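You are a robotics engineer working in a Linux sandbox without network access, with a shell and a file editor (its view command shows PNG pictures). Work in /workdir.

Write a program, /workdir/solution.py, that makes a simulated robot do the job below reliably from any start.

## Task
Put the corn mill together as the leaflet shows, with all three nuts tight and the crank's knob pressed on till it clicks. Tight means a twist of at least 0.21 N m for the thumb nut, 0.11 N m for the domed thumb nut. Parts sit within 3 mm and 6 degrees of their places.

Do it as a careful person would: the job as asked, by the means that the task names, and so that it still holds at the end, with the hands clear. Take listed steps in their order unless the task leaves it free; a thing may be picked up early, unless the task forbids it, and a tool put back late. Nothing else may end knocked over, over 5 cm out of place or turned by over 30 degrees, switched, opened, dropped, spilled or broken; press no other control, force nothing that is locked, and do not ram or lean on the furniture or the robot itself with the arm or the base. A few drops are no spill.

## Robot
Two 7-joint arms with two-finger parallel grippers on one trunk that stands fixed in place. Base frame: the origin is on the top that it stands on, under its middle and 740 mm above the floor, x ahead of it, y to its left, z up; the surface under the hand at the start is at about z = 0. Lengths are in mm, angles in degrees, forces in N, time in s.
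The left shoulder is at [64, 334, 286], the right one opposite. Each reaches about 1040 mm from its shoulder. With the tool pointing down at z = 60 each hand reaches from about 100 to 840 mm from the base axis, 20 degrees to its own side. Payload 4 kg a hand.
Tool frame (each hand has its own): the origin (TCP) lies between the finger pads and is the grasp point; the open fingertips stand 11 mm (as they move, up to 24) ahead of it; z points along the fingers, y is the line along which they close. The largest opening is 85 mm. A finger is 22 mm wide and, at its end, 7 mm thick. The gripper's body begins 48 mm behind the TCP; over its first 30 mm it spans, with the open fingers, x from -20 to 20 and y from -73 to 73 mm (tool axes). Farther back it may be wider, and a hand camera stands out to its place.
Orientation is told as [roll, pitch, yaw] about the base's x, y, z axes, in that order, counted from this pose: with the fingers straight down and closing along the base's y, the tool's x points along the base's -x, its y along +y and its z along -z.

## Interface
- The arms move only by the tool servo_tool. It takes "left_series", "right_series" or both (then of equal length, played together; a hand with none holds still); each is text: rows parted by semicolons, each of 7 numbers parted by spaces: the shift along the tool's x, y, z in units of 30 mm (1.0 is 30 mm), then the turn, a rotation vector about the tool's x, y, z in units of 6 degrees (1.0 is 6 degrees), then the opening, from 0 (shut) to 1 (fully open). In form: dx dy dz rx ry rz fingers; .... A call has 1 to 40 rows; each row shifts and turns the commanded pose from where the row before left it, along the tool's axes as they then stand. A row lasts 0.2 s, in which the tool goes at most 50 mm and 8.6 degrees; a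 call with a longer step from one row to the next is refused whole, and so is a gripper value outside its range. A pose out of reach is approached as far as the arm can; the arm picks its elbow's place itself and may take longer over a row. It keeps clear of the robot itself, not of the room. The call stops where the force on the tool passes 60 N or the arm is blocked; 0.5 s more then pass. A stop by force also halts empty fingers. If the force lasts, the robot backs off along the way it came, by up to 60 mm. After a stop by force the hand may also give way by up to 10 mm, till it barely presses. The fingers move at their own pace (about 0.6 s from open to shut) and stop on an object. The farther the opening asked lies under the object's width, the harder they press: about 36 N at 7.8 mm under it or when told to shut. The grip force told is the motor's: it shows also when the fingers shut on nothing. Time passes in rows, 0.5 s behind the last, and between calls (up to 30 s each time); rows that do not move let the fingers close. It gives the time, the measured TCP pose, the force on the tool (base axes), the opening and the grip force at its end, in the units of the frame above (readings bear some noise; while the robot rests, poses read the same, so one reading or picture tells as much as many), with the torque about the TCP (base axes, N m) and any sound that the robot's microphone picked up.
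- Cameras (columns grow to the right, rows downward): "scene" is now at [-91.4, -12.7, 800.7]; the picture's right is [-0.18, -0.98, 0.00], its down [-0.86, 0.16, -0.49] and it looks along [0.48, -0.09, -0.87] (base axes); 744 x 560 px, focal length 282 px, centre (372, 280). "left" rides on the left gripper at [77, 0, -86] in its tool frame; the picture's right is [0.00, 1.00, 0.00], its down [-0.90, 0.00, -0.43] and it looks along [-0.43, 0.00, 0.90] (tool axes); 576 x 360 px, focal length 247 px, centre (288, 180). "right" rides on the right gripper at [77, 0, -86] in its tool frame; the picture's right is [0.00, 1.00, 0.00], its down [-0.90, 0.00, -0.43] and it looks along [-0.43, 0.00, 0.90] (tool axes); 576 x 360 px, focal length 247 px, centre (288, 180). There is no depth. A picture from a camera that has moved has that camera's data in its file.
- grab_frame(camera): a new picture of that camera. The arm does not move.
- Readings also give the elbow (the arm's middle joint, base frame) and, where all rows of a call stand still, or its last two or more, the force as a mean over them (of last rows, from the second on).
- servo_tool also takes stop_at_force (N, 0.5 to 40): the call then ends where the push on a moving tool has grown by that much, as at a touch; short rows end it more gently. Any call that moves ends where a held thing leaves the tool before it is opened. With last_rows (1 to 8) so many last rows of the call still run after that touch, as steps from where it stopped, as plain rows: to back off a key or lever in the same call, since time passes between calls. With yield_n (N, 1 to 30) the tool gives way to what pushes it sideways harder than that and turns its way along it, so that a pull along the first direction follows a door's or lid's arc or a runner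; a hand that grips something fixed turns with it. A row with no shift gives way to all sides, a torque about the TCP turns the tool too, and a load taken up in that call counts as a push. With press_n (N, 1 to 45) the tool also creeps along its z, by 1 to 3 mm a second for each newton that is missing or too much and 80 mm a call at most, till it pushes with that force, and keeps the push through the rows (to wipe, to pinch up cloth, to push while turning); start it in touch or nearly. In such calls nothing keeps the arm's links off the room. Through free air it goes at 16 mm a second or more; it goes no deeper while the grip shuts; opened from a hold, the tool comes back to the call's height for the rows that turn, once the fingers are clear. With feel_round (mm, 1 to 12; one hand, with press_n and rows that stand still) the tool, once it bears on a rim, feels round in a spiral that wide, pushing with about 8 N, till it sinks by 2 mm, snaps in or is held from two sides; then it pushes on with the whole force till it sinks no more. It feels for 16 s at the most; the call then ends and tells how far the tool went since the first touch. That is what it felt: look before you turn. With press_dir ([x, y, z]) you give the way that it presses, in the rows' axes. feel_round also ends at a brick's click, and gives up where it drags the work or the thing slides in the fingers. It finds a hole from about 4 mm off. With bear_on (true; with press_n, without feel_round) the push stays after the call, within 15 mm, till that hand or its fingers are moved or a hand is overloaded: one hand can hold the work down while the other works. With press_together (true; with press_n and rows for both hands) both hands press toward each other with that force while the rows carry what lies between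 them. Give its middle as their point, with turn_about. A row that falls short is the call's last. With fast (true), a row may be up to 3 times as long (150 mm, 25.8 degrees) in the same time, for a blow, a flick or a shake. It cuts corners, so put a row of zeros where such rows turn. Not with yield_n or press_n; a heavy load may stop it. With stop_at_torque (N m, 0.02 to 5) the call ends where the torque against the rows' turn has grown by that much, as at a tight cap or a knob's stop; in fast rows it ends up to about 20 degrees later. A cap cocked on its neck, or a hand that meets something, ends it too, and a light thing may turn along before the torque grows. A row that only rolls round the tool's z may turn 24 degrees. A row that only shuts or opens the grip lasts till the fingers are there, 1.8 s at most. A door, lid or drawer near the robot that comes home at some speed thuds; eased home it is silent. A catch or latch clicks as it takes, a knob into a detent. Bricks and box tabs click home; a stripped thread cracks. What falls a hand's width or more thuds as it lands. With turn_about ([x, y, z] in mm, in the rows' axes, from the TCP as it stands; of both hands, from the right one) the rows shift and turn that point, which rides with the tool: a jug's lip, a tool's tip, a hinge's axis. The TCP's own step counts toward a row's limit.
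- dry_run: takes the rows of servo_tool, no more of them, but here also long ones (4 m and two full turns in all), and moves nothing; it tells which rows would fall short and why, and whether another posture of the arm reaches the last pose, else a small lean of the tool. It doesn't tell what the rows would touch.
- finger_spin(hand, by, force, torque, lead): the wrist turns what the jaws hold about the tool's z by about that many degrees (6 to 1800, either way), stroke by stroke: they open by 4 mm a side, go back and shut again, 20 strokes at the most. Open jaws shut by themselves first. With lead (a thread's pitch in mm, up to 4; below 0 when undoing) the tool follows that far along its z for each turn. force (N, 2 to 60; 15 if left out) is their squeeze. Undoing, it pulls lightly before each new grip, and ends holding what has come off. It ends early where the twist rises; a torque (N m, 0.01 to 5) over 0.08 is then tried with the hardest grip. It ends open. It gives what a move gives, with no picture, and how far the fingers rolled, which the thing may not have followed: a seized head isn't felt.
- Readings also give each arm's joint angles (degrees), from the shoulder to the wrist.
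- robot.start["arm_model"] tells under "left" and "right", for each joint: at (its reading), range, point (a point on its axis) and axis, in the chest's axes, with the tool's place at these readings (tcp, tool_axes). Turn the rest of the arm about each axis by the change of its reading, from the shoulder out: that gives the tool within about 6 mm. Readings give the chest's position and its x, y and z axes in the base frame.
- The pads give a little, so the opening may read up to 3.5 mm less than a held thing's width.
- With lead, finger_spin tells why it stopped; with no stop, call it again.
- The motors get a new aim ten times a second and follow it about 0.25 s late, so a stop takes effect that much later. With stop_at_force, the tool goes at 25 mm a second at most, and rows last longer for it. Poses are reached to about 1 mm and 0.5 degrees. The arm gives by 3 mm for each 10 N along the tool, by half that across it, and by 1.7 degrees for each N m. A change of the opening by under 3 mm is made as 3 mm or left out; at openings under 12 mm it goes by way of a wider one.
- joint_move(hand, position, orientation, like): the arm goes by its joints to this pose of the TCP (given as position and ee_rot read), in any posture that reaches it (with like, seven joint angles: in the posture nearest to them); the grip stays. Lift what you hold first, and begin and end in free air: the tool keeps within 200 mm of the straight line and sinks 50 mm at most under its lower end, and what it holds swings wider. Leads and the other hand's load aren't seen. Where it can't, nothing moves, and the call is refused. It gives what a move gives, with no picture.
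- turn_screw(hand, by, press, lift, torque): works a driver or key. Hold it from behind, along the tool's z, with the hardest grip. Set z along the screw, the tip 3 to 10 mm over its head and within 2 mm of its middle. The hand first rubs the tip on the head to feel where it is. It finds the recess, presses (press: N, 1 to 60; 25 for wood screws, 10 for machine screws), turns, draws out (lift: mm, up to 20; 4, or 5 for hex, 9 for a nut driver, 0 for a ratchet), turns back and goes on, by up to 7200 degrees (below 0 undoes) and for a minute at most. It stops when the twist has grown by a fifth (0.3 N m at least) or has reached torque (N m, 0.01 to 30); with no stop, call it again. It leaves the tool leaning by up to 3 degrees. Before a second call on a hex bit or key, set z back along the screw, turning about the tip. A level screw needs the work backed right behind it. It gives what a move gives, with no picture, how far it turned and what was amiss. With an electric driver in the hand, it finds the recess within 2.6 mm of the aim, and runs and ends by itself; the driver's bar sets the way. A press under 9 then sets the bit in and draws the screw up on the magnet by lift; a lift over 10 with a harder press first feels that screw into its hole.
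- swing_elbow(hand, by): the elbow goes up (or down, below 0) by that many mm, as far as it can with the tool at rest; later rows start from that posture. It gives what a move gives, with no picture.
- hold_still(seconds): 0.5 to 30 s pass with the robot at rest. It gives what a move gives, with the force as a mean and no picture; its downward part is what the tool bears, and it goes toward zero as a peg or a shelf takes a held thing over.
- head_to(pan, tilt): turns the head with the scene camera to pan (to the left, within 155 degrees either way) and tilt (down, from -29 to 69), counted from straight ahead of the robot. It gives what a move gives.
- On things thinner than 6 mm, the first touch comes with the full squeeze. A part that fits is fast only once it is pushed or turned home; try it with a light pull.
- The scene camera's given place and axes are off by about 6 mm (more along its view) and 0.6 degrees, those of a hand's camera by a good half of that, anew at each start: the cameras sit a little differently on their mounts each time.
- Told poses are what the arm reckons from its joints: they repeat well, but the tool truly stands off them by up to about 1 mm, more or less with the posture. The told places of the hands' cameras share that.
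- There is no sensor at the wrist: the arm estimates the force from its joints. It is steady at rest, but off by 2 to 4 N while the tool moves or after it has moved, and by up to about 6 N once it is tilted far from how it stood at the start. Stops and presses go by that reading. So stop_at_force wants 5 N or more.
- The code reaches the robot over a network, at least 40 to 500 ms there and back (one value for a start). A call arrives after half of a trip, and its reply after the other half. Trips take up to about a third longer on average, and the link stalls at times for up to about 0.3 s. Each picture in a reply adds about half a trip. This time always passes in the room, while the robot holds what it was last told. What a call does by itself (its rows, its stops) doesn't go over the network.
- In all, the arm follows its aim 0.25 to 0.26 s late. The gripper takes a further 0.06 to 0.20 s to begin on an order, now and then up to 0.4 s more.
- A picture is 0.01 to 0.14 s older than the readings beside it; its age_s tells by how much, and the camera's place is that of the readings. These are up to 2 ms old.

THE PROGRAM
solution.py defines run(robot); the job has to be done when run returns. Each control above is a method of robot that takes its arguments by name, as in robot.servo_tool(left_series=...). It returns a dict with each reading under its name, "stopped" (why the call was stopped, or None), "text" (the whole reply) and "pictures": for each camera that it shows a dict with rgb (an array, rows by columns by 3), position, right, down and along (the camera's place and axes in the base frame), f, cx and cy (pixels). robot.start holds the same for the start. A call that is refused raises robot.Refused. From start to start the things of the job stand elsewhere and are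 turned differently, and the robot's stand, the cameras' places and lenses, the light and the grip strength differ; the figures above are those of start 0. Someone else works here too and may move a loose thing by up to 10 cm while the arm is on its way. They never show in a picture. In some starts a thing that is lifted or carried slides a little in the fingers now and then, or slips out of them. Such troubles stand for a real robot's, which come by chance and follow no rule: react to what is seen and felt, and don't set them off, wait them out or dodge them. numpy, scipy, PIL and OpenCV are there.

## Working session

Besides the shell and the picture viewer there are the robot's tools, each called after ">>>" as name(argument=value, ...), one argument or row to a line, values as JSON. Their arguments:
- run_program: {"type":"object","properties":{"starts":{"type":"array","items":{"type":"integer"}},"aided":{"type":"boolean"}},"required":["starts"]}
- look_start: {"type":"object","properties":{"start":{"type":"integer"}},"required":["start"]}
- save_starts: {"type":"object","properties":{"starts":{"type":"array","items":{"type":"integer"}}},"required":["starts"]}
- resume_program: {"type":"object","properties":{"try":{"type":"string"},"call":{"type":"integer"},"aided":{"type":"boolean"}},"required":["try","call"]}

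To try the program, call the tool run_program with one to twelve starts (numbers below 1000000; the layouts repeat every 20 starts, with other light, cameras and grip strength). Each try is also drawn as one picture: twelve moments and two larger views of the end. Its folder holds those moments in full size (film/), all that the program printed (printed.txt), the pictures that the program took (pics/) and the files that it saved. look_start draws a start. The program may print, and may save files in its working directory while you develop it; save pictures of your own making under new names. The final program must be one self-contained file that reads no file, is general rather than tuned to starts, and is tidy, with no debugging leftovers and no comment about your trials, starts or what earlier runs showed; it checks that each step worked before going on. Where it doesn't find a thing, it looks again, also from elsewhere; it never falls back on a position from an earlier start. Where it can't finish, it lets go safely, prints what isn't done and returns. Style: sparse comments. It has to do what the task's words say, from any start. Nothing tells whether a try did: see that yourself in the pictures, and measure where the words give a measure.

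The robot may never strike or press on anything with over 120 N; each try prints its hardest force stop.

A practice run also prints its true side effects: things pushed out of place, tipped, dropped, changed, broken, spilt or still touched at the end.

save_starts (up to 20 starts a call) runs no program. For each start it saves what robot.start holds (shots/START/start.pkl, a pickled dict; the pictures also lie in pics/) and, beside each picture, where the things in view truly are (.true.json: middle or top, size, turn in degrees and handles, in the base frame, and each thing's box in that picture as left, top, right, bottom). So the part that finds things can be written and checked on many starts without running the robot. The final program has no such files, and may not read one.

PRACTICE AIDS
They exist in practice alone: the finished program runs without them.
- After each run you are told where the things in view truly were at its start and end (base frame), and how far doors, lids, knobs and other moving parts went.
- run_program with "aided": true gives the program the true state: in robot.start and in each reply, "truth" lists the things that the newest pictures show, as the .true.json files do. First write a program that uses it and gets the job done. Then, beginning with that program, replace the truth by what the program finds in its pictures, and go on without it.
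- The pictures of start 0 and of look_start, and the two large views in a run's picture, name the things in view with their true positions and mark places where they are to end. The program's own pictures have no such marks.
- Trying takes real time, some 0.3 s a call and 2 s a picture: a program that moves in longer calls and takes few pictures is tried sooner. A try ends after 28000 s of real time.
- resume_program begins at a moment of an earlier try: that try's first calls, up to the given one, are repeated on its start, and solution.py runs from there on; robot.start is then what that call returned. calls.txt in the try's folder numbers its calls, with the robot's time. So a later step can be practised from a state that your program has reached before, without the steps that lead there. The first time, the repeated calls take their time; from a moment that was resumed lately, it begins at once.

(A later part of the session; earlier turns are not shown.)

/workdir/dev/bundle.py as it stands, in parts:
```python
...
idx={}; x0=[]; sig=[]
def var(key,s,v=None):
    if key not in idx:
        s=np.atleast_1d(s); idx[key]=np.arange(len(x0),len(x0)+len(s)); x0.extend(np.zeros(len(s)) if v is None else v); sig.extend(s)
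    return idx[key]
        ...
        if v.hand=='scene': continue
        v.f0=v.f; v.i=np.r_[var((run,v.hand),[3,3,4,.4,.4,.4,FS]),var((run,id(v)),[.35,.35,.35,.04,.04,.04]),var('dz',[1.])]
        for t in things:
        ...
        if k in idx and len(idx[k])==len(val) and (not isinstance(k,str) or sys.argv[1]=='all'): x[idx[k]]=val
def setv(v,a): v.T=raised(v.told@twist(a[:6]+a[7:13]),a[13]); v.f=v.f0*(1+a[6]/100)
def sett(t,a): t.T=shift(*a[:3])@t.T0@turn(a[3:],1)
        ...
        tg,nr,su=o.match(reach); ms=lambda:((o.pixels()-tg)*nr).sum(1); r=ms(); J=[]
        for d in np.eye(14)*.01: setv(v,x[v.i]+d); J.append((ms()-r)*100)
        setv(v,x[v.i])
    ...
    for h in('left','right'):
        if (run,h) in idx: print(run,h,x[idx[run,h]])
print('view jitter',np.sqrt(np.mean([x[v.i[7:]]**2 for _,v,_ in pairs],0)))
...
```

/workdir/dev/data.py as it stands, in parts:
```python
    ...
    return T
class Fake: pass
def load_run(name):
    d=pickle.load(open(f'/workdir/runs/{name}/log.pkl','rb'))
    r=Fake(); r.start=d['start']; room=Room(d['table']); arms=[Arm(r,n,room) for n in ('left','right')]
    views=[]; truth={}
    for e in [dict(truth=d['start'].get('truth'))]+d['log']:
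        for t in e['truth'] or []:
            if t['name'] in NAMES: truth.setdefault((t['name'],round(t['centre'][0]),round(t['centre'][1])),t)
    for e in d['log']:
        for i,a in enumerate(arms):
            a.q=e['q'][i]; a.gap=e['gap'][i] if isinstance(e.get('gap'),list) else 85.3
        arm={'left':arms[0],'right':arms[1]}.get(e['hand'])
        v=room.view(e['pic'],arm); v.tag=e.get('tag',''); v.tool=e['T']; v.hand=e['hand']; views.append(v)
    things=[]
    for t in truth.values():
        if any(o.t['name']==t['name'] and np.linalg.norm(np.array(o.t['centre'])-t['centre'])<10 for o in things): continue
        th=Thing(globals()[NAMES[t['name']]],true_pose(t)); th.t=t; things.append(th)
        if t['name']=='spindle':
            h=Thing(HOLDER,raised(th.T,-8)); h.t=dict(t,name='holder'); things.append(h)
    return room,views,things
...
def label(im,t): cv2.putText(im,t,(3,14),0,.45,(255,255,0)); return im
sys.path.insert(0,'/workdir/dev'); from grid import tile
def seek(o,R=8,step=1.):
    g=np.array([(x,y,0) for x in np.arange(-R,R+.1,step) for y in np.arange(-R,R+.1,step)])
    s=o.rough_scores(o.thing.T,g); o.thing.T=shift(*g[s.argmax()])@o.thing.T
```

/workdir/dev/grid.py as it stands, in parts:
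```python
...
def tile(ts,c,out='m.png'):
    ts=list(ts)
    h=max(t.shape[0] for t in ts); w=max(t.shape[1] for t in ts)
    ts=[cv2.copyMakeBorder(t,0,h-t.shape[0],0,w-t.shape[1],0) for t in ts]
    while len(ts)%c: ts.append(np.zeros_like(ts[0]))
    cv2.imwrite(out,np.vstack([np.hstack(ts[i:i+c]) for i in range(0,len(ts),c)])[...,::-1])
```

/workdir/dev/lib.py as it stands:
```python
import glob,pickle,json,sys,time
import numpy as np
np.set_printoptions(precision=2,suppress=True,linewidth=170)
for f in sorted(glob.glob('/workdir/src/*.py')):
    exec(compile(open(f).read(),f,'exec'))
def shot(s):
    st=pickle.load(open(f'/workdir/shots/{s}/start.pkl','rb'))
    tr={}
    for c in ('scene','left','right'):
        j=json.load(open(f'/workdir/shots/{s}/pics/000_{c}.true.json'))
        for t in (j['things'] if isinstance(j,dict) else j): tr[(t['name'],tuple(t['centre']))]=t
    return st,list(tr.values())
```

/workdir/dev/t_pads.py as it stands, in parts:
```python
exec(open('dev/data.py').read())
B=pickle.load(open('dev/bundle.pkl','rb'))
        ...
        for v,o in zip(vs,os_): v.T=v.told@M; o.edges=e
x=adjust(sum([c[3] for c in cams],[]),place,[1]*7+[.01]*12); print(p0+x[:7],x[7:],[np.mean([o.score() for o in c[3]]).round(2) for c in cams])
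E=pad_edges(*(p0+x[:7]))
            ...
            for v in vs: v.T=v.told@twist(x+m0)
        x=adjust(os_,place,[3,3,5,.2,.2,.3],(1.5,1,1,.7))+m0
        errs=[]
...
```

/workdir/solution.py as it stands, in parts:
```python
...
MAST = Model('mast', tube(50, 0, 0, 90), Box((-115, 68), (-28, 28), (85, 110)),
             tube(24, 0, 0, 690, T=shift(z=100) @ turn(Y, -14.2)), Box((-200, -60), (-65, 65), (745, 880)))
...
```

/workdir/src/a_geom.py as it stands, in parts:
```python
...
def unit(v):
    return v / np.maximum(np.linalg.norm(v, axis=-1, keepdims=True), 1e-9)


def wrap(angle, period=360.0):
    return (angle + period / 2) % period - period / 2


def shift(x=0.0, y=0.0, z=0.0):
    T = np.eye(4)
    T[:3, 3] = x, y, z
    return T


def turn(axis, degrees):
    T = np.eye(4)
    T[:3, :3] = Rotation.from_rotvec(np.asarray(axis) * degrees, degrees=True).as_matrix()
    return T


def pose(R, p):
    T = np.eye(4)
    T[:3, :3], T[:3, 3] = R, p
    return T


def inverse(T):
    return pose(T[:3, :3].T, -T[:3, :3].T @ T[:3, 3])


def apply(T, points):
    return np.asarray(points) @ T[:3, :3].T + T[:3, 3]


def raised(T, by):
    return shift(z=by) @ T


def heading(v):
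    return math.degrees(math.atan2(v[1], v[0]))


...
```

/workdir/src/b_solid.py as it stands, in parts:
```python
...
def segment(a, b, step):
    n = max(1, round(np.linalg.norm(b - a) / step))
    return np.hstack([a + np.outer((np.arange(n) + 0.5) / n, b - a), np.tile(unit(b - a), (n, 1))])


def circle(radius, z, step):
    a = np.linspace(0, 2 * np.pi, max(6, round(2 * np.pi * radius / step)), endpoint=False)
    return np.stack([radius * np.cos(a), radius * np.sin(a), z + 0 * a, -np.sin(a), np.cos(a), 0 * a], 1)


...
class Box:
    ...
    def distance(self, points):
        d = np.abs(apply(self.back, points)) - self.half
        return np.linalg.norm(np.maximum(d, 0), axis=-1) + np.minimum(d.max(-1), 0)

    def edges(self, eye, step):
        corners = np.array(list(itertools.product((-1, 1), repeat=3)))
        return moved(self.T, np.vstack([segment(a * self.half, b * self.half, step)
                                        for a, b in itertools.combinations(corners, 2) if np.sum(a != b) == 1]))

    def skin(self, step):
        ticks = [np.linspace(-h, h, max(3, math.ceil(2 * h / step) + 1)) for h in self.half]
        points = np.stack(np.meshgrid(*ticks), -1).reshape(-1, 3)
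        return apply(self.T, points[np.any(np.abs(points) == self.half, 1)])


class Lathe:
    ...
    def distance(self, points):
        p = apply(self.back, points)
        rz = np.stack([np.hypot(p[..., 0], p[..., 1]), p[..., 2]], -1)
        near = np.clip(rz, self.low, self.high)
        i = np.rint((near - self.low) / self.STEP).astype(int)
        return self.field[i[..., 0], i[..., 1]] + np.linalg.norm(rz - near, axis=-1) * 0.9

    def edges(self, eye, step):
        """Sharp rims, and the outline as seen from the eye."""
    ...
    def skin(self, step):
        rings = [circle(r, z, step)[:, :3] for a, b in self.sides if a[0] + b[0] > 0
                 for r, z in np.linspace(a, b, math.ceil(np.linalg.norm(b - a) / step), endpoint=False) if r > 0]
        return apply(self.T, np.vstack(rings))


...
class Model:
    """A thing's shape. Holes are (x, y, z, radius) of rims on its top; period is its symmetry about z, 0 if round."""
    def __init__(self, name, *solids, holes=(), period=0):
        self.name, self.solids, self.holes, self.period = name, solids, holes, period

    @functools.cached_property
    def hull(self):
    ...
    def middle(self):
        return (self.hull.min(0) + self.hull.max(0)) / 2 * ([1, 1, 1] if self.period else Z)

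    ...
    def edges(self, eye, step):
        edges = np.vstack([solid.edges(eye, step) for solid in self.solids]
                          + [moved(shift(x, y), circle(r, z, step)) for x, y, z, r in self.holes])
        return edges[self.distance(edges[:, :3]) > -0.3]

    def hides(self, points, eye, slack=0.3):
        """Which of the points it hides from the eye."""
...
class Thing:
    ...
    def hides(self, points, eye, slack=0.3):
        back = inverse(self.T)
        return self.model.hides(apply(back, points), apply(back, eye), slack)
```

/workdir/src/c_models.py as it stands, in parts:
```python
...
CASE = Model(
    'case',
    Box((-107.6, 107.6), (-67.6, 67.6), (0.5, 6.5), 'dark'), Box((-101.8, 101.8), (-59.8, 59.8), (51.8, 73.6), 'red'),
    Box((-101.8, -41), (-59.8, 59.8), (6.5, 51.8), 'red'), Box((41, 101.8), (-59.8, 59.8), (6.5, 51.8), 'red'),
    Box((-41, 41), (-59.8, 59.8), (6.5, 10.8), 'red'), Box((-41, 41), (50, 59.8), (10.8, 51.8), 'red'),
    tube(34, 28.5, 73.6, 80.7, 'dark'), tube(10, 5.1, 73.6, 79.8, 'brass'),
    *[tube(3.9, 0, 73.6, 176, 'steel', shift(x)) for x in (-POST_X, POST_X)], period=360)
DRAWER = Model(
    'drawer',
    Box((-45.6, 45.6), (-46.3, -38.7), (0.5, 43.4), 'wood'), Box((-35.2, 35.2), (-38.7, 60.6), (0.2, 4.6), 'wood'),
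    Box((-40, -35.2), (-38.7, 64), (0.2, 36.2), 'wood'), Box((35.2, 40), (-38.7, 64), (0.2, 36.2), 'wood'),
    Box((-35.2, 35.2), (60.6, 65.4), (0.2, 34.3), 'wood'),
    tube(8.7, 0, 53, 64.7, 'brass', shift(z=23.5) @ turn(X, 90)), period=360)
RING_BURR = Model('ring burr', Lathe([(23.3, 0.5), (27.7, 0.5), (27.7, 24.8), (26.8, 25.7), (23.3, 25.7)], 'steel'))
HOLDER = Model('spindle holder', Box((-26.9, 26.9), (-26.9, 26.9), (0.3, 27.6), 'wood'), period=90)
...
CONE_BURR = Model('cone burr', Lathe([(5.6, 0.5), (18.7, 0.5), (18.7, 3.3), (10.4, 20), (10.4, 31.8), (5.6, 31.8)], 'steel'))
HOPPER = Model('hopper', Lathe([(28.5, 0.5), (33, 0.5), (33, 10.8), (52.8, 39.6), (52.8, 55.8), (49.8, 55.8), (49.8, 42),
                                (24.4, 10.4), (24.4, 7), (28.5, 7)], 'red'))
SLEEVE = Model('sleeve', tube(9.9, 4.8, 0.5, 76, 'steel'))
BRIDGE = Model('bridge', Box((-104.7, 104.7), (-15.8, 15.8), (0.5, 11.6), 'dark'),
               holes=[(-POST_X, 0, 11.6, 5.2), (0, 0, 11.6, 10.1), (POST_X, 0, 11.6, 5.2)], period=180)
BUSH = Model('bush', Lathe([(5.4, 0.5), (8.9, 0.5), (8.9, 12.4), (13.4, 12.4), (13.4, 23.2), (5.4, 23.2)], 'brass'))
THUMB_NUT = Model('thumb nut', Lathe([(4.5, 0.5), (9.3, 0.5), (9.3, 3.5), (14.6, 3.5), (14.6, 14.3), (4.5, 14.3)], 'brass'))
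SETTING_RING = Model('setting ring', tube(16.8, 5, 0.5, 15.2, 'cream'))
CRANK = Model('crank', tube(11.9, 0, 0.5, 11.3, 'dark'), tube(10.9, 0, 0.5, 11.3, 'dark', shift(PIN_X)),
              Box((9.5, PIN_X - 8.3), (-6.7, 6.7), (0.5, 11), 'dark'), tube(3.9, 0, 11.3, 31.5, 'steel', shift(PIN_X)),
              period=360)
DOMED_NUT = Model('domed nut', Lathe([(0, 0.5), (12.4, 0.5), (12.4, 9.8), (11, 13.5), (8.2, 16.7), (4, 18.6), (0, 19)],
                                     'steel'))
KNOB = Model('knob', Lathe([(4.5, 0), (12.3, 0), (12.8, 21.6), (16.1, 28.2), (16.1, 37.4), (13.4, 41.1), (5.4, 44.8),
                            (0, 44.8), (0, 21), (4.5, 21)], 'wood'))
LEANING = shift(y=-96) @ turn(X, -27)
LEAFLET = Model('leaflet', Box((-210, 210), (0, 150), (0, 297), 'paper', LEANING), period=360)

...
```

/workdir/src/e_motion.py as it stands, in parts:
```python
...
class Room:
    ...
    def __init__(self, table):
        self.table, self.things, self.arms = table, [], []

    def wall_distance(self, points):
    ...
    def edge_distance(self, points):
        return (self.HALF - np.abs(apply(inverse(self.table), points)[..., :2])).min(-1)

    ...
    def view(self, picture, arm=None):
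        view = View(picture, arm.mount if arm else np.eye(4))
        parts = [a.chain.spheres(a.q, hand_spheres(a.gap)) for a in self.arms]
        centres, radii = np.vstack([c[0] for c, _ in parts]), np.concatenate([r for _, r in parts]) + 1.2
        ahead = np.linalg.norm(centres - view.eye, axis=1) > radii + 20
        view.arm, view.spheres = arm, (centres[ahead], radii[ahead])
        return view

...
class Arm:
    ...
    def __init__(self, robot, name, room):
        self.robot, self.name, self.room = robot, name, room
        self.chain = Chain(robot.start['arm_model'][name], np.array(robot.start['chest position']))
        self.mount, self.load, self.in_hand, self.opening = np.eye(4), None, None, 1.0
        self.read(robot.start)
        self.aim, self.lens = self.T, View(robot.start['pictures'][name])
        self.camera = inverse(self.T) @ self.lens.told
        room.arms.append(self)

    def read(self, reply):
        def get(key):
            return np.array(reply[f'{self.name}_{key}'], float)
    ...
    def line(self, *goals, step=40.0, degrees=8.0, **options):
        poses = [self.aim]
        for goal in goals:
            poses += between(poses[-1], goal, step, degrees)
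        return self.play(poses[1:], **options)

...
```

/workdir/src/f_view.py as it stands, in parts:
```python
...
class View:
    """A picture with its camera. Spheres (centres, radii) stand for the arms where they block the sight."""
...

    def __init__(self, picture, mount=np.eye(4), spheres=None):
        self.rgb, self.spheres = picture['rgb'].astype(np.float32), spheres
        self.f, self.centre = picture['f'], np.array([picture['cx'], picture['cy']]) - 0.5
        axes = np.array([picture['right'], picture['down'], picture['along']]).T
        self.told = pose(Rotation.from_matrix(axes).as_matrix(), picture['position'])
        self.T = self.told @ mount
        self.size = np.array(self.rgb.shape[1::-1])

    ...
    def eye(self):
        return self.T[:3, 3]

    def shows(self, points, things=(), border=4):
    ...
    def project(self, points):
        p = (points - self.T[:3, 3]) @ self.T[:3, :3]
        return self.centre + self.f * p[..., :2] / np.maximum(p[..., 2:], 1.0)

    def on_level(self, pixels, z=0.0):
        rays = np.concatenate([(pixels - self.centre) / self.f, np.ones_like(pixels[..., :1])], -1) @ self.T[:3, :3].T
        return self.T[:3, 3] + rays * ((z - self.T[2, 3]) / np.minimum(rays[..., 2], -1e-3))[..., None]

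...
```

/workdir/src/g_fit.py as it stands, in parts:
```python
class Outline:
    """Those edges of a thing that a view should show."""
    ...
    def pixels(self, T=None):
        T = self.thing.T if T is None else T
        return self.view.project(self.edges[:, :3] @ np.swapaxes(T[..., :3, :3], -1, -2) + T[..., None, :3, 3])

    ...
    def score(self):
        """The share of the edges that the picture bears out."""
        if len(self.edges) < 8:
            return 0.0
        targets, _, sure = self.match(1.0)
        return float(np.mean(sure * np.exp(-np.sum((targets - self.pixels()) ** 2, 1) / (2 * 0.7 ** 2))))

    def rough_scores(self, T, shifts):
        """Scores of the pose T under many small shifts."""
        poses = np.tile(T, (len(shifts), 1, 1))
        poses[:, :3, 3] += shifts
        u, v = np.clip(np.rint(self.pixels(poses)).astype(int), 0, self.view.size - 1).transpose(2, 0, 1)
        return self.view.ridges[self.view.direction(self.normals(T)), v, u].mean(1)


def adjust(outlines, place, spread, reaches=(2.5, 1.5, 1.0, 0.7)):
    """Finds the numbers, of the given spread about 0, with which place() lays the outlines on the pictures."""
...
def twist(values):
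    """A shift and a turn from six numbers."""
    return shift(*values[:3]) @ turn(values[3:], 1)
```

```bash
cd /workdir && python3 - <<'E'
s=open('src/f_view.py').read()
s=s.replace("def __init__(self, picture, mount=np.eye(4), spheres=None):\n        self.rgb, self.spheres = picture['rgb'].astype(np.float32), spheres","def __init__(self, picture):\n        self.rgb, self.spheres = picture['rgb'].astype(np.float32), None")
s=s.replace("""        self.told = pose(Rotation.from_matrix(axes).as_matrix(), picture['position'])
        self.T = self.told @ mount
""","""        self.T = pose(Rotation.from_matrix(axes).as_matrix(), picture['position'])
""")
open('src/f_view.py','w').write(s)
s=open('src/e_motion.py').read()
s=s.replace("""        view = View(picture, arm.mount if arm else np.eye(4))
""","""        view = View(picture)
        if arm:
            view.tool, view.T = arm.T, arm.T @ arm.camera
""").replace("self.lens.told","self.lens.T").replace("self.mount, self.load, self.in_hand, self.opening = np.eye(4), None, None, 1.0","self.load, self.in_hand, self.opening = None, None, 1.0")
open('src/e_motion.py','w').write(s)
s=open('dev/data.py').read()
s=s.replace("        v=room.view(e['pic'],arm);","        if arm: arm.T=e['T']; arm.camera=NOM\n        v=room.view(e['pic'],arm); v.told=v.T;").replace("class Fake: pass","class Fake: pass\nNOM=shift(77,0,-86)@turn(Y,-25.5)@turn(Z,90)")
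open('dev/data.py','w').write(s)
s=open('dev/bundle.py').read()
s=s.replace(",var('dz',[1.])]",",var((run,v.hand,'w'),[.6,.6,.6])]").replace("v.T=raised(v.told@twist(a[:6]+a[7:13]),a[13])","v.T=shift(*a[13:])@v.told@twist(a[:6]+a[7:13])").replace("np.eye(14)","np.eye(16)").replace("print(run,h,x[idx[run,h]])","print(run,h,x[idx[run,h]],x[idx[run,h,'w']])")
open('dev/bundle.py','w').write(s)
E
python3 dev/bundle.py all | tail -28; sed -i 's/(1.5,1,1,.7))+m0/(2,1.5,1,1,.7))+m0/; s/^x=adjust(sum(\[c\[3\] for c in cams\],\[\]),place,\[1\]\*7+\[.01\]\*12)/x=adjust(sum([c[3] for c in cams],[]),place,[.1,.1,.1,.1,.1,.1,.1]+[.1]*12)/' dev/t_pads.py; python3 dev/t_pads.py
```

```text
5 {'corn m': 0.67, 'hopper': 0.74, 'brass ': 0.69, 'settin': 0.76, 'thumb ': 0.73, 'meal d': 0.71, 'domed ': 0.63, 'crank': 0.68, 'ring b': 0.68, 'spindl': 0.67, 'holder': 0.81, 'sleeve': 0.7, 'bridge': 0.82, 'crank ': 0.52, 'cone b': 0.73}
corn mill case px=107.5 py=67.6 pz=6.0 bx=101.8 by=59.8 top=72.8 ceil=51.1 sx=41.0 floor=10.2 ro=34.0 ri=28.5 rz=80.1 br=10.0 bh=5.1 bz=79.2 post=88.0 pr=3.9 pt=176.1
meal drawer fx=45.6 f0=-46.6 f1=-39.0 fz=42.8 wo=40.0 wi=35.2 wz=35.8 back=65.2 bi=60.4 bz=33.8 fl=4.1 kr=8.7 k0=51.9? k1=64.9 kz=23.3 wb=-0.3
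ring burr r=27.5 i=23.3 h=25.3 c=0.8
holder a=26.9 h=27.1
spindle r=4.9 cr=8.9 c0=20.0? c1=22.3 s0=129.3 s1=140.3 sq=3.1 tr=2.6 top=150.6
cone burr i=5.5 r=18.6 z1=3.0? nr=10.4 z2=19.6? h=31.3
hopper nr=33.0 z1=10.3 r=52.9 z2=39.1 h=55.2 ri=49.8 hr=24.3 hz=9.8?
sleeve r=9.9 i=4.7 h=75.5
bridge a=104.7 b=15.8 h=11.1 x=87.8 r0=10.0 r1=5.2
brass bush i=5.3 b=8.9 z=12.0 r=13.4 h=22.6
thumb nut i=4.2 b=9.4 z=3.0 r=14.6 h=13.5
setting ring r=16.8 i=5.0 h=14.6
crank r=11.9 r2=10.9 h=10.8 x=80.1 w=6.7 pr=3.9 ph=30.8 ah=10.5
domed thumb nut r=12.4 z=9.4? r1=11.0 r2=8.1 h=18.5
crank knob i=4.7? r0=12.3 r1=12.7 z1=21.5? r=16.1 z2=28.1? z3=37.4? r4=13.3? z4=41.2? r5=5.3? h=44.8
007_start6 left [-0.13  0.75 -4.54  0.12 -0.26 -0.09  0.  ] [ 0.11  0.1  -0.52]
007_start6 right [ 1.09 -3.74  0.23 -0.02 -0.15 -0.11 -0.  ] [ 0.08 -0.09 -0.61]
007_start10 left [-0.72  0.2  -1.09 -0.13  0.15  0.06  0.  ] [-0.06  0.33 -0.25]
007_start10 right [-1.73 -0.67  1.21 -0.28 -0.06  0.18  0.  ] [-0.3  -0.16 -0.61]
008_start9 left [-3.32 -0.41  0.95 -0.06  0.03  0.36 -0.  ] [-0.18  0.04 -0.02]
008_start9 right [ 2.21 -1.21  3.99 -0.19  0.16  0.15  0.  ] [-0.24 -0.06 -0.1 ]
008_start15 left [ 3.56  1.05 -0.08 -0.28  0.43 -0.52 -0.  ] [-0.25  0.39  0.01]
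008_start15 right [-4.71  0.31 -1.67  0.38 -0.28  0.07 -0.  ] [-0.36 -0.27  0.04]
008_start7 right [-0.38  1.44  5.17  0.01  0.29  0.14  0.  ] [-0.04 -0.18 -0.1 ]
008_start2 left [-0.56  1.96 10.64  0.27 -0.5  -0.09  0.  ] [ 0.33 -0.14 -0.21]
008_start2 right [-4.18 -1.17  4.18 -0.08  0.19  0.28  0.  ] [-0.07 -0.27 -0.1 ]
view jitter [0.13 0.13 0.12 0.01 0.01 0.01 0.2  0.19 0.44]
[ -9.88   9.61  42.24  45.06  50.35   9.88 -24.93] [ 0.07 -0.03 -0.01 -0.05  0.13  0.15 -0.02  0.25  0.03  0.08  0.01  0.06] [np.float64(0.95), np.float64(0.92), np.float64(0.94), np.float64(0.93)]
007_start6 left [-0.25  0.77 -4.55  0.15 -0.19 -0.14] bundle [-0.13  0.75 -4.54  0.12 -0.26 -0.09] sc 0.95 err [0.1  0.03] [1.02 0.66]
007_start6 right [ 0.98 -3.48  0.35  0.05 -0.1  -0.06] bundle [ 1.09 -3.74  0.23 -0.02 -0.15 -0.11] sc 0.94 err [-0.33  0.47] [0.63 0.86]
007_start10 left [-0.7   0.85 -1.14  0.11  0.13  0.06] bundle [-0.72  0.2  -1.09 -0.13  0.15  0.06] sc 0.95 err [ 0.33 -0.26] [0.83 0.88]
007_start10 right [-1.98 -0.37  1.2  -0.1   0.06  0.07] bundle [-1.73 -0.67  1.21 -0.28 -0.06  0.18] sc 0.94 err [ 0.75 -0.02] [0.99 1.02]
008_start9 left [-3.45  0.19  0.55  0.11  0.08  0.31] bundle [-3.32 -0.41  0.95 -0.06  0.03  0.36] sc 0.93 err [ 0.23 -0.61] [0.44 0.49]
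008_start9 right [ 3.41 -0.64  4.15  0.03 -0.07  0.11] bundle [ 2.21 -1.21  3.99 -0.19  0.16  0.15] sc 0.94 err [ 0.62 -0.5 ] [0.18 0.22]
008_start15 left [ 4.36  2.09  0.22  0.06  0.02 -0.44] bundle [ 3.56  1.05 -0.08 -0.28  0.43 -0.52] sc 0.91 err [0.83 0.41] [1.27 1.21]
008_start15 right [-5.54 -0.1  -2.83  0.26  0.09 -0.  ] bundle [-4.71  0.31 -1.67  0.38 -0.28  0.07] sc 0.93 err [1.48 0.49] [0.91 0.96]
008_start7 right [-0.44  0.78  5.17 -0.02  0.25  0.23] bundle [-0.38  1.44  5.17  0.01  0.29  0.14] sc 0.94 err [ 0.51 -0.09] [0.38 0.43]
008_start2 left [-1.69  1.34 10.99  0.22 -0.18 -0.06] bundle [-0.56  1.96 10.64  0.27 -0.5  -0.09] sc 0.92 err [-1.11 -0.01] [0.43 0.53]
008_start2 right [-3.31 -0.64  3.63  0.    0.1   0.19] bundle [-4.18 -1.17  4.18 -0.08  0.19  0.28] sc 0.93 err [0.19 0.38] [0.68 0.18]
```

```bash
cd /workdir && cat >> src/g_fit.py <<'E'


def pad_edges():
    """The edges of the wide open finger pads that their camera sees, in the tool frame."""
    far, near, face, seam, back, root, tip = -9.9, 9.6, 42.25, 45.05, 50.35, -24.9, 9.9
    lines = np.array([[(far, face, root), (far, face, tip)], [(far, face, tip), (near, face, tip)],
                      [(near, face, tip), (near, back, tip)], [(near, seam, root), (near, seam, tip)],
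                      [(near, back, root), (near, back, tip)], [(near, seam, root), (near, back, root)]])
    return np.vstack([segment(0.85 * a + 0.15 * b, 0.15 * a + 0.85 * b, 1.0)
                      for side in (-1, 1) for a, b in lines * [1, side, 1]])


def calibrate(arm, views):
    """Finds how the camera sits on the hand from its own open fingers; tells how well they fit."""
    outlines = [Outline(view, Thing(MAST, view.tool), edges=pad_edges()) for view in views]
    told, across = arm.camera, np.arange(-10, 10.1, 0.5)
    shifts = np.array(list(itertools.product(across, across, range(-18, 19, 2))))

    def place(values):
        arm.camera = told @ twist(values + rough)
        for view in views:
            view.T = view.tool @ arm.camera
    rough = np.zeros(6)
    place(rough)
    rough[:3] = shifts[np.argmax(sum(o.rough_scores(o.thing.T, -shifts @ o.view.T[:3, :3].T) for o in outlines))]
    adjust(outlines, place, [3, 3, 5, 0.2, 0.2, 0.3], (2, 1.5, 1, 1, 0.7))
    return np.mean([o.score() for o in outlines])
E
cat >> dev/data.py <<'E'
def load_cal(run):
    room,views,things=load_run(run)
    for a in room.arms:
        vs=[v for v in views if v.arm is a]
        if vs: calibrate(a,vs[:2])
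        for v in vs: v.T=v.tool@a.camera
    return room,views,things
E
cat > dev/t_col.py <<'E'
exec(open('dev/data.py').read())
D={}
def tone(v): 
    l=np.log(cv2.GaussianBlur(v.rgb,(0,0),.8)+8); return np.dstack([l[...,0]-l[...,1],l[...,2]-l[...,1],l.mean(2)])
for run in ['007_start6','007_start10','008_start9','008_start15','008_start7','008_start2']:
    room,views,things=load_cal(run)
    for v in views:
        if v.hand=='scene': continue
        t=tone(v); P=v.on_level(v.pixels()[::6,::6].reshape(-1,2)); P=P[(room.edge_distance(P)>10)]; P=P[v.shows(P,things)]
        if len(P)<200: continue
        u=np.rint(v.project(P)).astype(int); tb=t[u[:,1],u[:,0]]; ref=np.median(tb,0); D.setdefault('table',[]).append(tb[::5]-ref); D.setdefault('ref',[]).append(ref[None])
        for th in things:
            if np.linalg.norm(th.centre-v.eye)>450: continue
            for s in th.model.solids:
                p=s.skin(3.); c=p.mean(0); p=p[th.model.distance(p)>-.2]; p=apply(th.T,p); p=p[~th.hides(p,v.eye)]; p=p[v.shows(p,[o for o in things if o is not th])]
                if len(p)<10: continue
                u=v.project(p); m=np.zeros(v.size[::-1],'u1'); 
                u=np.rint(u+unit(u.mean(0)-u)*1.5).astype(int); x=t[u[:,1],u[:,0]]-ref
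                D.setdefault(th.name+'/'+str(s.look),[]).append(x[np.random.choice(len(x),60)])
S=300; ims=[]
for k,x in D.items():
    x=np.vstack(x); im=np.zeros((S,S,3),'u1')
    for g in np.arange(-1.5,1.6,.5): cv2.line(im,(int((g+.5)*150),0),(int((g+.5)*150),S),(60,60,60)); cv2.line(im,(0,int((g+1.5)*150)),(S,int((g+1.5)*150)),(60,60,60))
    for p in x[:6000]: cv2.circle(im,(int((p[0]+.5)*150),int((p[1]+1.5)*150)),1,(int(np.clip(160+200*p[2],0,255)),120,int(np.clip(100-200*p[2],0,255))),-1)
    ims.append(label(im,k)); print(k,*np.percentile(x,[10,50,90],axis=0).T)
tile(ims,6)
E
python3 dev/t_col.py
```

```text
table [-0.02 -0.    0.03] [-0.03 -0.    0.03] [-0.49 -0.    0.22]
ref [-0.13 -0.08 -0.01] [-0.24 -0.17 -0.14] [4.75 4.89 5.04]
drawer/wood [0.21 0.32 0.49] [-0.48 -0.29 -0.16] [-1.   -0.52  0.14]
domed nut/steel [0.   0.11 0.15] [-0.    0.06  0.14] [-0.45 -0.13  0.32]
case/dark [0.04 0.16 0.49] [-0.1   0.05  0.12] [-1.51 -0.87 -0.4 ]
case/red [0.25 0.49 0.64] [-0.33 -0.19 -0.02] [-1.5  -0.85 -0.2 ]
case/brass [0.15 0.38 0.66] [-0.91 -0.49  0.09] [-1.45 -0.59  0.01]
hopper/red [0.29 0.82 1.52] [-0.11 -0.04  0.01] [-1.31 -0.88 -0.29]
bush/brass [0.18 0.27 0.39] [-0.93 -0.66 -0.33] [-1.07 -0.4   0.19]
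setting ring/cream [0.07 0.14 0.19] [-0.1  -0.01  0.05] [-0.52  0.1   0.6 ]
sleeve/steel [-0.    0.04  0.17] [-0.02  0.03  0.11] [-0.59 -0.26  0.11]
thumb nut/brass [0.15 0.31 0.4 ] [-0.88 -0.66 -0.27] [-0.88 -0.38  0.12]
case/steel [0.11 0.21 0.48] [-0.09  0.01  0.14] [-0.63 -0.31 -0.06]
leaflet/paper [-0.01  0.16  0.27] [-0.05  0.04  0.09] [-0.73  0.    0.49]
knob/wood [0.13 0.3  0.36] [-0.35 -0.25 -0.11] [-0.96 -0.27  0.24]
drawer/brass [0.14 0.3  0.38] [-0.85 -0.54 -0.21] [-0.88 -0.39  0.03]
ring burr/steel [-0.01  0.05  0.13] [-0.01  0.05  0.12] [-0.72 -0.38  0.23]
crank/dark [0.02 0.11 0.15] [-0.02  0.08  0.13] [-1.49 -0.77 -0.28]
crank/steel [-0.01  0.06  0.14] [-0.01  0.03  0.08] [-0.83 -0.39 -0.07]
spindle/steel [0.06 0.16 0.25] [-0.12 -0.    0.1 ] [-0.49 -0.24  0.06]
spindle holder/wood [0.21 0.28 0.32] [-0.33 -0.22 -0.15] [-0.8  -0.21  0.28]
bridge/dark [0.02 0.14 0.17] [0.   0.09 0.13] [-1.25 -0.68 -0.18]
cone burr/steel [0.02 0.08 0.15] [0.01 0.06 0.12] [-0.97 -0.58 -0.18]
```

View /workdir/m.png

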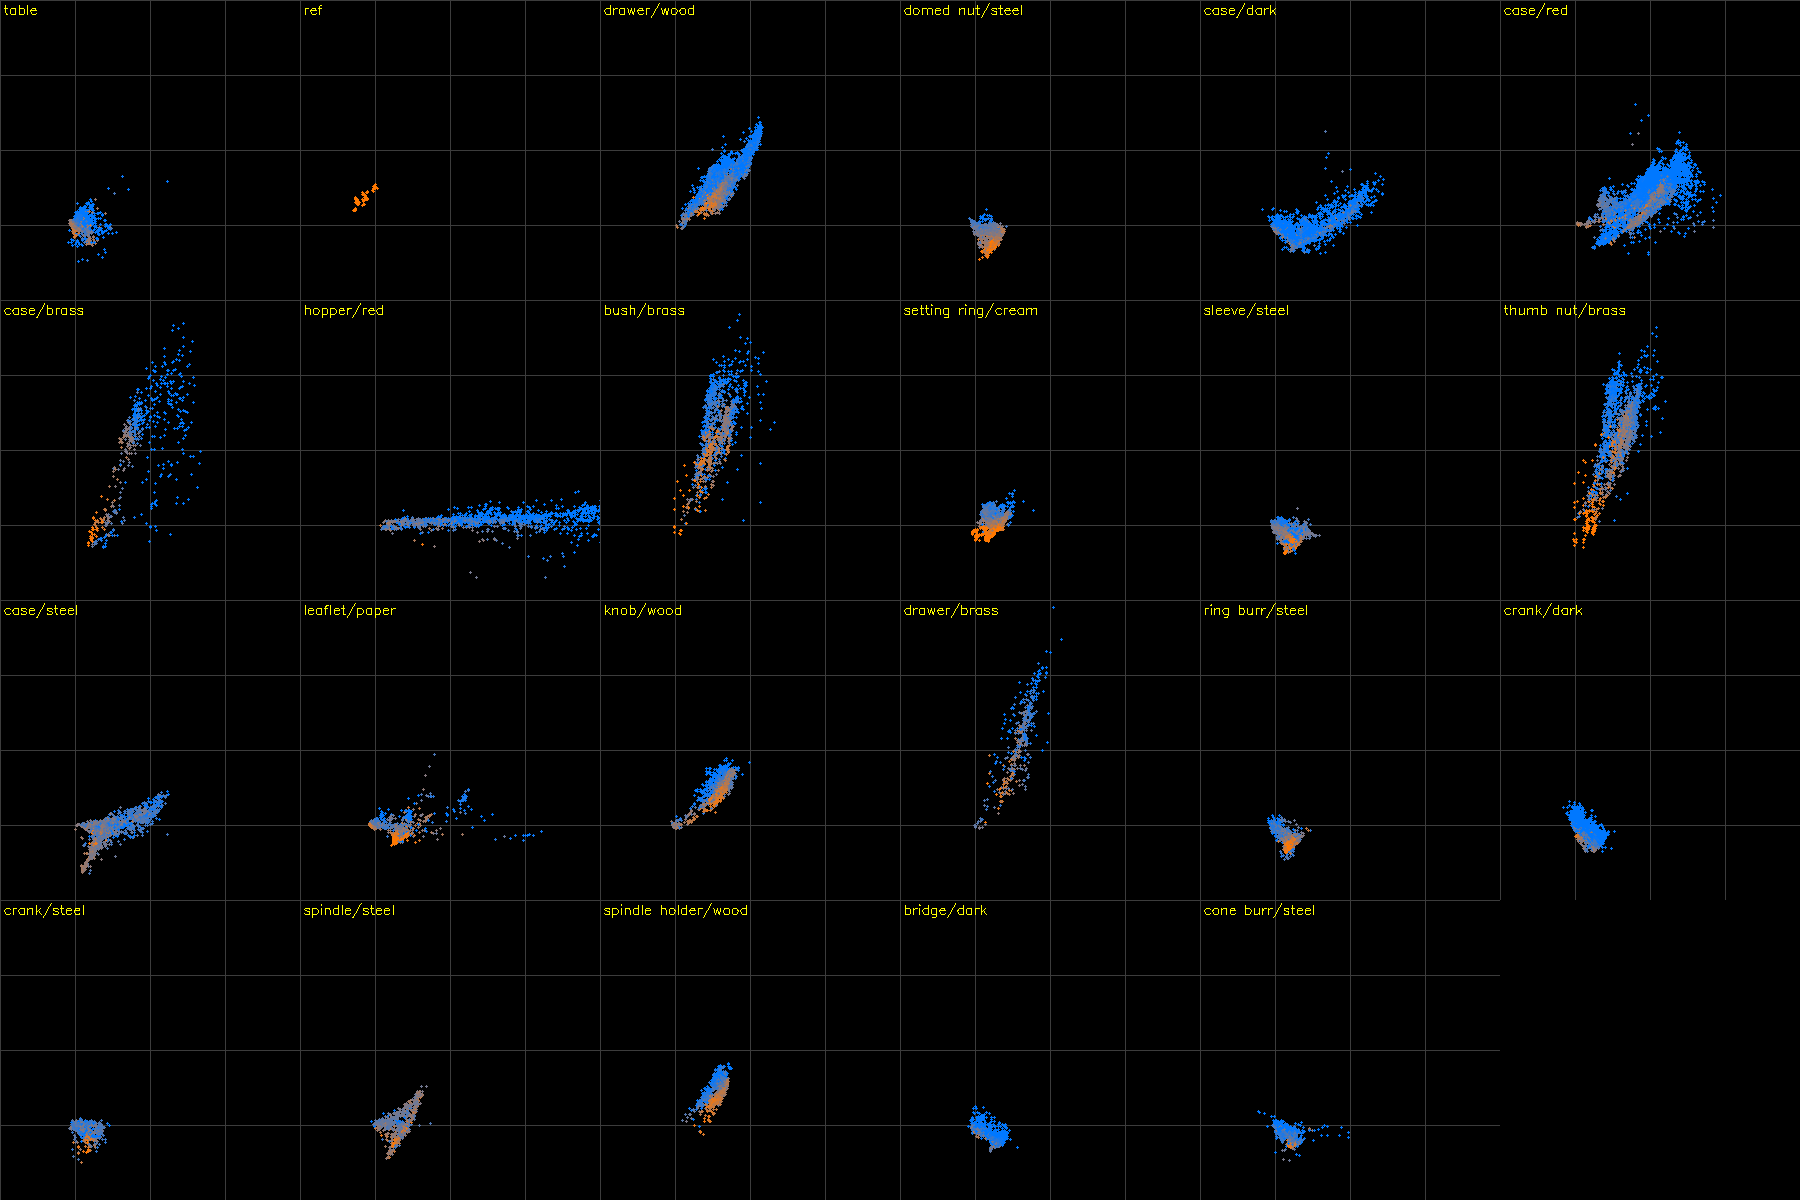

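```bash
cd /workdir && python3 - <<'E'
s=open('src/c_models.py').read()
s=s.replace("LEAFLET = Model('leaflet', Box((-210, 210), (0, 150), (0, 297), 'paper', LEANING), period=360)","LEAFLET = Model('leaflet', Box((-210, 210), (0, 3), (0, 297), 'grey', LEANING),\n                Box((-207, 207), (3, 140), (3, 294), None, LEANING), period=360)")
s=s.replace("'steel'","'grey'").replace("'dark'","'grey'")
a=s.index("CASE = "); b=s.index("DRAWER = ")
s=s[:a]+s[a:b].replace("'red'","'brown'").replace("""Box((-107.6, 107.6), (-67.6, 67.6), (0.5, 6.5), 'grey'), Box((-101.8, 101.8), (-59.8, 59.8), (51.8, 73.6), 'brown'),""","""Box((-101.8, 101.8), (-59.8, 59.8), (51.8, 73.6), 'brown'), Box((-107.6, 107.6), (-67.6, 67.6), (0.5, 6.5), 'grey'),""")+s[b:]
open('src/c_models.py','w').write(s)
s=open('src/b_solid.py').read()
s=s.replace("[solid.edges(eye, step) for solid in self.solids]","[solid.edges(eye, step) for solid in self.solids if solid.look]")
open('src/b_solid.py','w').write(s)
E
cat > src/h_find.py <<'E'


# ---------------------------------------------------------------- finding things

# Log red and log blue over green, counted from the table's: the two ends of a look's range, and its width.
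LOOKS = {'grey': ((0.11, 0.08), (0.15, 0.13), 0.06), 'cream': ((0.10, 0.06), (0.18, -0.08), 0.06),
         'wood': ((0.22, -0.14), (0.50, -0.60), 0.08), 'brass': ((0.10, -0.08), (0.40, -1.00), 0.10),
         'brown': ((0.28, 0.00), (0.70, -0.35), 0.12), 'red': ((0.25, -0.02), (1.70, -0.08), 0.08)}
CELL = 2.0


def colour_masks(view, room):
    log = np.log(cv2.GaussianBlur(view.rgb, (0, 0), 0.8) + 8)
    chroma = log[..., [0, 2]] - log[..., [1]]
    ground = view.on_level(view.pixels()[::3, ::3].reshape(-1, 2))
    free = view.shows(ground, [room.mast], border=-1)
    table = chroma[::3, ::3].reshape(-1, 2)[free & (room.edge_distance(ground) > 0)]
    if len(table) < 100:
        return {look: np.zeros(chroma.shape[:2], np.float32) for look in LOOKS}
    chroma -= np.median(table[table.sum(1) < np.percentile(table.sum(1), 15) + 0.12], 0)
    free = cv2.resize(free.reshape(chroma[::3, ::3, 0].shape).astype(np.float32), tuple(view.size.tolist()))
    masks = {}
    for look, (a, b, width) in LOOKS.items():
        way = np.subtract(b, a)
        off = chroma - a - np.clip((chroma - a) @ way / (way @ way), 0, 1)[..., None] * way
        foreign = np.clip(np.linalg.norm(chroma, axis=-1) / 0.05 - 1, 0, 1)
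        masks[look] = (np.exp(-0.5 * np.sum(off ** 2, -1) / width ** 2) * foreign * free).astype(np.float32)
    return masks


@functools.cache
def top_view(model, tilt):
    """The pose of a thing that rests at this tilt, the height of its top, and templates of that top by yaw."""
    rest = turn(Y, tilt) @ shift(*-model.middle)
    rest = raised(rest, -apply(rest, model.hull)[:, 2].min()) if tilt else shift(*-model.middle[:2])
    n = math.ceil((np.linalg.norm(apply(rest, model.hull)[:, :2], axis=1).max() + 10) / CELL)
    ticks, levels = np.arange(-n, n + 1) * CELL, np.arange(1.0, apply(rest, model.hull)[:, 2].max(), 1.5)
    points = apply(inverse(rest), np.stack(np.meshgrid(ticks, ticks, levels), -1))
    heights = (np.any([s.distance(points) < 0.5 for s in model.solids if s.look == model.look], 0) * levels).max(-1)
    top = (heights > 0).astype(np.float32)
    rim = cv2.dilate(top, np.ones((9, 9))) - cv2.dilate(top, np.ones((3, 3)))
    template = top / top.sum() - 0.7 * rim / rim.sum()
    period = (model.period or 1) if tilt in (0, 180) else 360
    yaws = np.linspace(0, period, math.ceil(period / min(20, 1000 / model.radius)), endpoint=False)
    turned = [cv2.warpAffine(template, cv2.getRotationMatrix2D((n, n), -yaw, 1), template.shape) for yaw in yaws]
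    return rest, np.percentile(heights[heights > 0], [50, 90]).mean(), dict(zip(yaws, turned))


def guesses(view, room, model, tilt, count):
    """Poses at which the picture has a patch of the thing's colour and shape."""
    rest, level, templates = top_view(model, tilt)
    xs, ys = [np.arange(max(-half, at - 480), min(half, at + 480), CELL)
              for half, at in zip(room.HALF + 40, apply(inverse(room.table), view.eye))]
    points = apply(room.table, np.stack(np.meshgrid(xs, ys, [level]), -1)[:, :, 0])
    plan = cv2.remap(view.masks[model.look], view.project(points).astype(np.float32), None, cv2.INTER_LINEAR)
    answers = np.array([cv2.filter2D(plan, -1, t, borderType=cv2.BORDER_CONSTANT) for t in templates.values()])
    best, found = answers.max(0), []
    for _ in range(count):
        i, j = np.unravel_index(best.argmax(), best.shape)
        if best[i, j] < 0.2:
            break
        yaw = list(templates)[answers[:, i, j].argmax()] + heading(room.table[:, 0])
        found.append(shift(*points[i, j, :2]) @ turn(Z, yaw) @ rest)
        cv2.circle(best, (int(j), int(i)), round(model.radius / CELL / 2) + 4, 0, -1)
    return found


def spun(thing, degrees):
    """The thing's pose, turned about the upright through its middle."""
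    return shift(*thing.centre) @ turn(Z, degrees) @ shift(*-thing.centre) @ thing.T


def has_yaw(thing):
    return bool(thing.model.period) or abs(thing.T[2, 2]) < 0.9


def seek(thing, views, others, reach, turns=(0,)):
    """Slides and turns the thing on its level to where its edges lie best on the pictures'."""
    best = -1.0, thing.T
    for T in [spun(thing, angle) for angle in turns]:
        trial = Thing(thing.model, T)
        outlines = [Outline(view, trial, others, 3 + thing.model.radius / 20) for view in views]
        outlines = [o for o in outlines if len(o.edges) > 4]
        if outlines:
            step = 1.2 * min(np.linalg.norm(o.view.eye - trial.centre) / o.view.f for o in outlines)
            ticks = np.arange(-math.ceil(reach / step), math.ceil(reach / step) + 1) * step
            shifts = np.stack(np.meshgrid(ticks, ticks, [0]), -1).reshape(-1, 3)
            scores = sum(o.rough_scores(T, shifts) * o.share for o in outlines) / (sum(o.share for o in outlines) + 0.1)
            if scores.max() > best[0]:
                best = scores.max(), shift(*shifts[scores.argmax()]) @ T
    thing.T = best[1]


def settle(thing, views, others):
    """Fits the thing's place on its level; tells how well the pictures bear it out, and how much of it they show."""
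    start, centre = thing.T, thing.centre

    def place(values):
        thing.T = shift(*centre) @ twist([values[0], values[1], 0, 0, 0, values[2]]) @ shift(*-centre) @ start
    outlines = [Outline(view, thing, others) for view in views]
    adjust(outlines, place, [3, 3, 4 if has_yaw(thing) else 1e-3], (2, 1.3, 1, 0.7))
    return support(outlines)


def support(outlines):
    shares = np.array([o.share for o in outlines])
    return float(shares @ [o.score() for o in outlines] / max(shares.sum(), 1e-6)), float(shares.max(initial=0))


def sightings(view, room, model, tilt, count, others):
    """Things of this shape that the picture may show, each with its score."""
    found = []
    for T in guesses(view, room, model, tilt, count):
        thing = Thing(model, T)
        if any(other.distance(thing.centre[None])[0] < -5 for other in others):
            continue
        turns = [0]
        if has_yaw(thing):
            flips = (0, 90, 180, 270) if model is DRAWER else (0, 180) if tilt or model.period == 360 else (0,)
            turns = [flip + k * min(8, 300 / model.radius) for flip in flips for k in (-2, -1, 0, 1, 2)]
        seek(thing, [view], others, 6 + 0.13 * model.radius, turns)
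        thing.score, thing.share = settle(thing, [view], others)
        if thing.score > 0.3 and thing.share > 0.3 and room.edge_distance(thing.centre) > 0:
            found.append(thing)
    return found
E
python3 - <<'E'
s=open('/workdir/src/b_solid.py').read()
s=s.replace("        self.name, self.solids, self.holes, self.period = name, solids, holes, period\n","        self.name, self.solids, self.holes, self.period = name, solids, holes, period\n        self.look = solids[0].look\n")
open('/workdir/src/b_solid.py','w').write(s)
s=open('/workdir/src/e_motion.py').read()
s=s.replace("        self.table, self.things, self.arms = table, [], []\n","        self.table, self.things, self.arms, self.mast = table, [], [], Thing(MAST, np.eye(4))\n")
open('/workdir/src/e_motion.py','w').write(s)
E
cat > dev/t_find.py <<'E'
exec(open('dev/data.py').read())
KINDS=[(CASE,0,1),(DRAWER,0,1),(HOPPER,0,1),(HOLDER,0,1),(BRIDGE,0,1),(CRANK,0,1),(KNOB,83,1),(RING_BURR,0,1),(CONE_BURR,0,1),(SLEEVE,0,2),(BUSH,0,1),(THUMB_NUT,0,2),(SETTING_RING,0,1),(DOMED_NUT,0,1)]
good={};bad={};miss={};tm={}
for run in sys.argv[1:]:
    room,views,things=load_cal(run)
    for k,v in enumerate(views):
        if v.hand=='scene': continue
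        v.masks=colour_masks(v,room)
        for m,tilt,n in KINDS:
            t0=time.time(); F=sightings(v,room,m,tilt,n+(1 if m.radius>40 else 4),[]); tm[m.name]=tm.get(m.name,0)+time.time()-t0
            tr=[t for t in things if t.model is m]
            hit=set()
            for f in F:
                t=min(tr,key=lambda t:np.linalg.norm(t.centre-f.centre)) if tr else None
                ok=t and np.linalg.norm(t.centre-f.centre)<5 and (not has_yaw(t) or abs(wrap(heading(t.T[:,2 if m is KNOB else 0])-heading(f.T[:,2 if m is KNOB else 0]),m.period or 360))<6)
                if ok: good.setdefault(m.name,[]).append(round(f.score*100)); hit.add(t)
                else:
                    o=min(things,key=lambda t:np.linalg.norm(v.project(t.centre)-v.project(f.centre)))
                    if f.score>.45: bad.setdefault(m.name,[]).append('%d:%s'%(f.score*100,o.name[:6]))
            for t in tr:
                if t not in hit and np.linalg.norm(t.centre-v.eye)<480 and Outline(v,t,things).share>.85: miss.setdefault(m.name,[]).append((run[4:],k))
for m,_,_ in KINDS: print(m.name,'%.0fs'%tm[m.name],sorted(good.get(m.name,[])),'\n    BAD',sorted(bad.get(m.name,[]))[::-1][:10],'MISS',miss.get(m.name,''))
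E
time python3 dev/t_find.py 008_start9 008_start15 008_start7 008_start2
```

```text
Traceback (most recent call last):
  File "/workdir/dev/t_find.py", line 10, in <module>
    t0=time.time(); F=sightings(v,room,m,tilt,n+(1 if m.radius>40 else 4),[]); tm[m.name]=tm.get(m.name,0)+time.time()-t0
                      ~~~~~~~~~^^^^^^^^^^^^^^^^^^^^^^^^^^^^^^^^^^^^^^^^^^^^^^
  File "/workdir/src/h_find.py", line 121, in sightings
    seek(thing, [view], others, 6 + 0.13 * model.radius, turns)
    ~~~~^^^^^^^^^^^^^^^^^^^^^^^^^^^^^^^^^^^^^^^^^^^^^^^^^^^^^^^
TypeError: seek() takes from 1 to 3 positional arguments but 5 were given

real	0m4.553s
user	0m3.592s
sys	0m1.203s
```

```bash
cd /workdir && sed -i 's/^def seek(o,R=8/def seek_o(o,R=8/' dev/data.py && export OMP_NUM_THREADS=1 OPENBLAS_NUM_THREADS=1 && time python3 dev/t_find.py 008_start9 008_start15 008_start7 008_start2
```

```text
case 29s [73] 
    BAD ['80:case', '67:case'] MISS [('start15', 1), ('start2', 1)]
drawer 16s [64, 68, 69, 74, 76, 76, 78] 
    BAD ['56:drawer', '55:drawer', '49:drawer', '49:drawer', '48:drawer', '47:drawer', '46:drawer'] MISS [('start2', 1)]
hopper 1s [48, 52, 53, 56, 60, 62, 64, 68, 76, 81, 82, 83] 
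    BAD [] MISS 
spindle holder 2s [70, 71, 71, 75, 82, 82, 84] 
    BAD ['50:bush', '48:drawer', '46:drawer', '45:drawer'] MISS 
bridge 4s [72, 73, 76, 87, 89, 90, 91, 91, 93, 94] 
    BAD ['61:bridge', '59:bridge', '58:bridge', '58:bridge', '56:bridge', '56:bridge', '53:bridge', '46:cone b'] MISS 
crank 7s [61, 70, 71, 73, 74, 76, 79, 81, 82] 
    BAD ['61:crank', '60:crank'] MISS [('start9', 1), ('start9', 7)]
knob 7s [58, 61, 70, 70, 77, 81] 
    BAD ['89:knob', '76:knob', '68:knob', '66:knob', '66:knob', '61:spindl', '60:spindl', '59:knob', '59:bush', '58:drawer'] MISS [('start9', 1), ('start9', 5), ('start9', 7), ('start2', 3), ('start2', 5), ('start2', 8)]
ring burr 1s [49, 61, 64, 65, 67, 67, 70, 73, 74, 80] 
    BAD ['57:ring b'] MISS 
cone burr 1s [71, 75] 
    BAD ['47:sleeve', '47:sleeve'] MISS [('start9', 2), ('start9', 6), ('start15', 1), ('start15', 5), ('start7', 2), ('start2', 7)]
sleeve 1s [58, 68, 69, 69, 70, 71, 72, 73, 73, 74, 75, 80, 84, 91] 
    BAD ['62:cone b', '57:settin', '54:crank', '51:hopper', '46:domed '] MISS [('start15', 5)]
bush 1s [66, 68, 70, 70, 70, 70, 71, 75, 75, 80, 81, 83] 
    BAD ['74:thumb ', '70:thumb ', '68:thumb ', '68:thumb ', '67:thumb ', '67:thumb ', '67:thumb ', '67:thumb ', '66:thumb ', '65:thumb '] MISS [('start2', 8)]
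thumb nut 1s [70, 72, 73, 73, 73, 73, 74, 74, 75, 75, 76, 77, 77, 77, 77, 78, 78, 78, 78, 78, 78, 79, 79, 79, 79, 79, 79, 80, 81, 86, 87, 96] 
    BAD ['66:bush', '61:bush', '60:bush', '57:bush', '54:bush', '53:bush', '50:bush', '49:bush', '48:bush', '47:thumb '] MISS 
setting ring 1s [75, 77, 78, 79, 80, 80, 80, 82, 84, 86, 87, 89] 
    BAD ['47:bridge', '46:cone b'] MISS 
domed nut 1s [56, 60, 60, 60, 61, 64, 66, 72] 
    BAD ['88:crank', '86:crank', '82:crank', '79:crank', '77:crank', '76:sleeve', '75:crank', '72:sleeve', '72:crank', '70:sleeve'] MISS [('start9', 7), ('start7', 1), ('start2', 5)]
real	1m28.188s
user	1m23.272s
sys	0m5.267s
```

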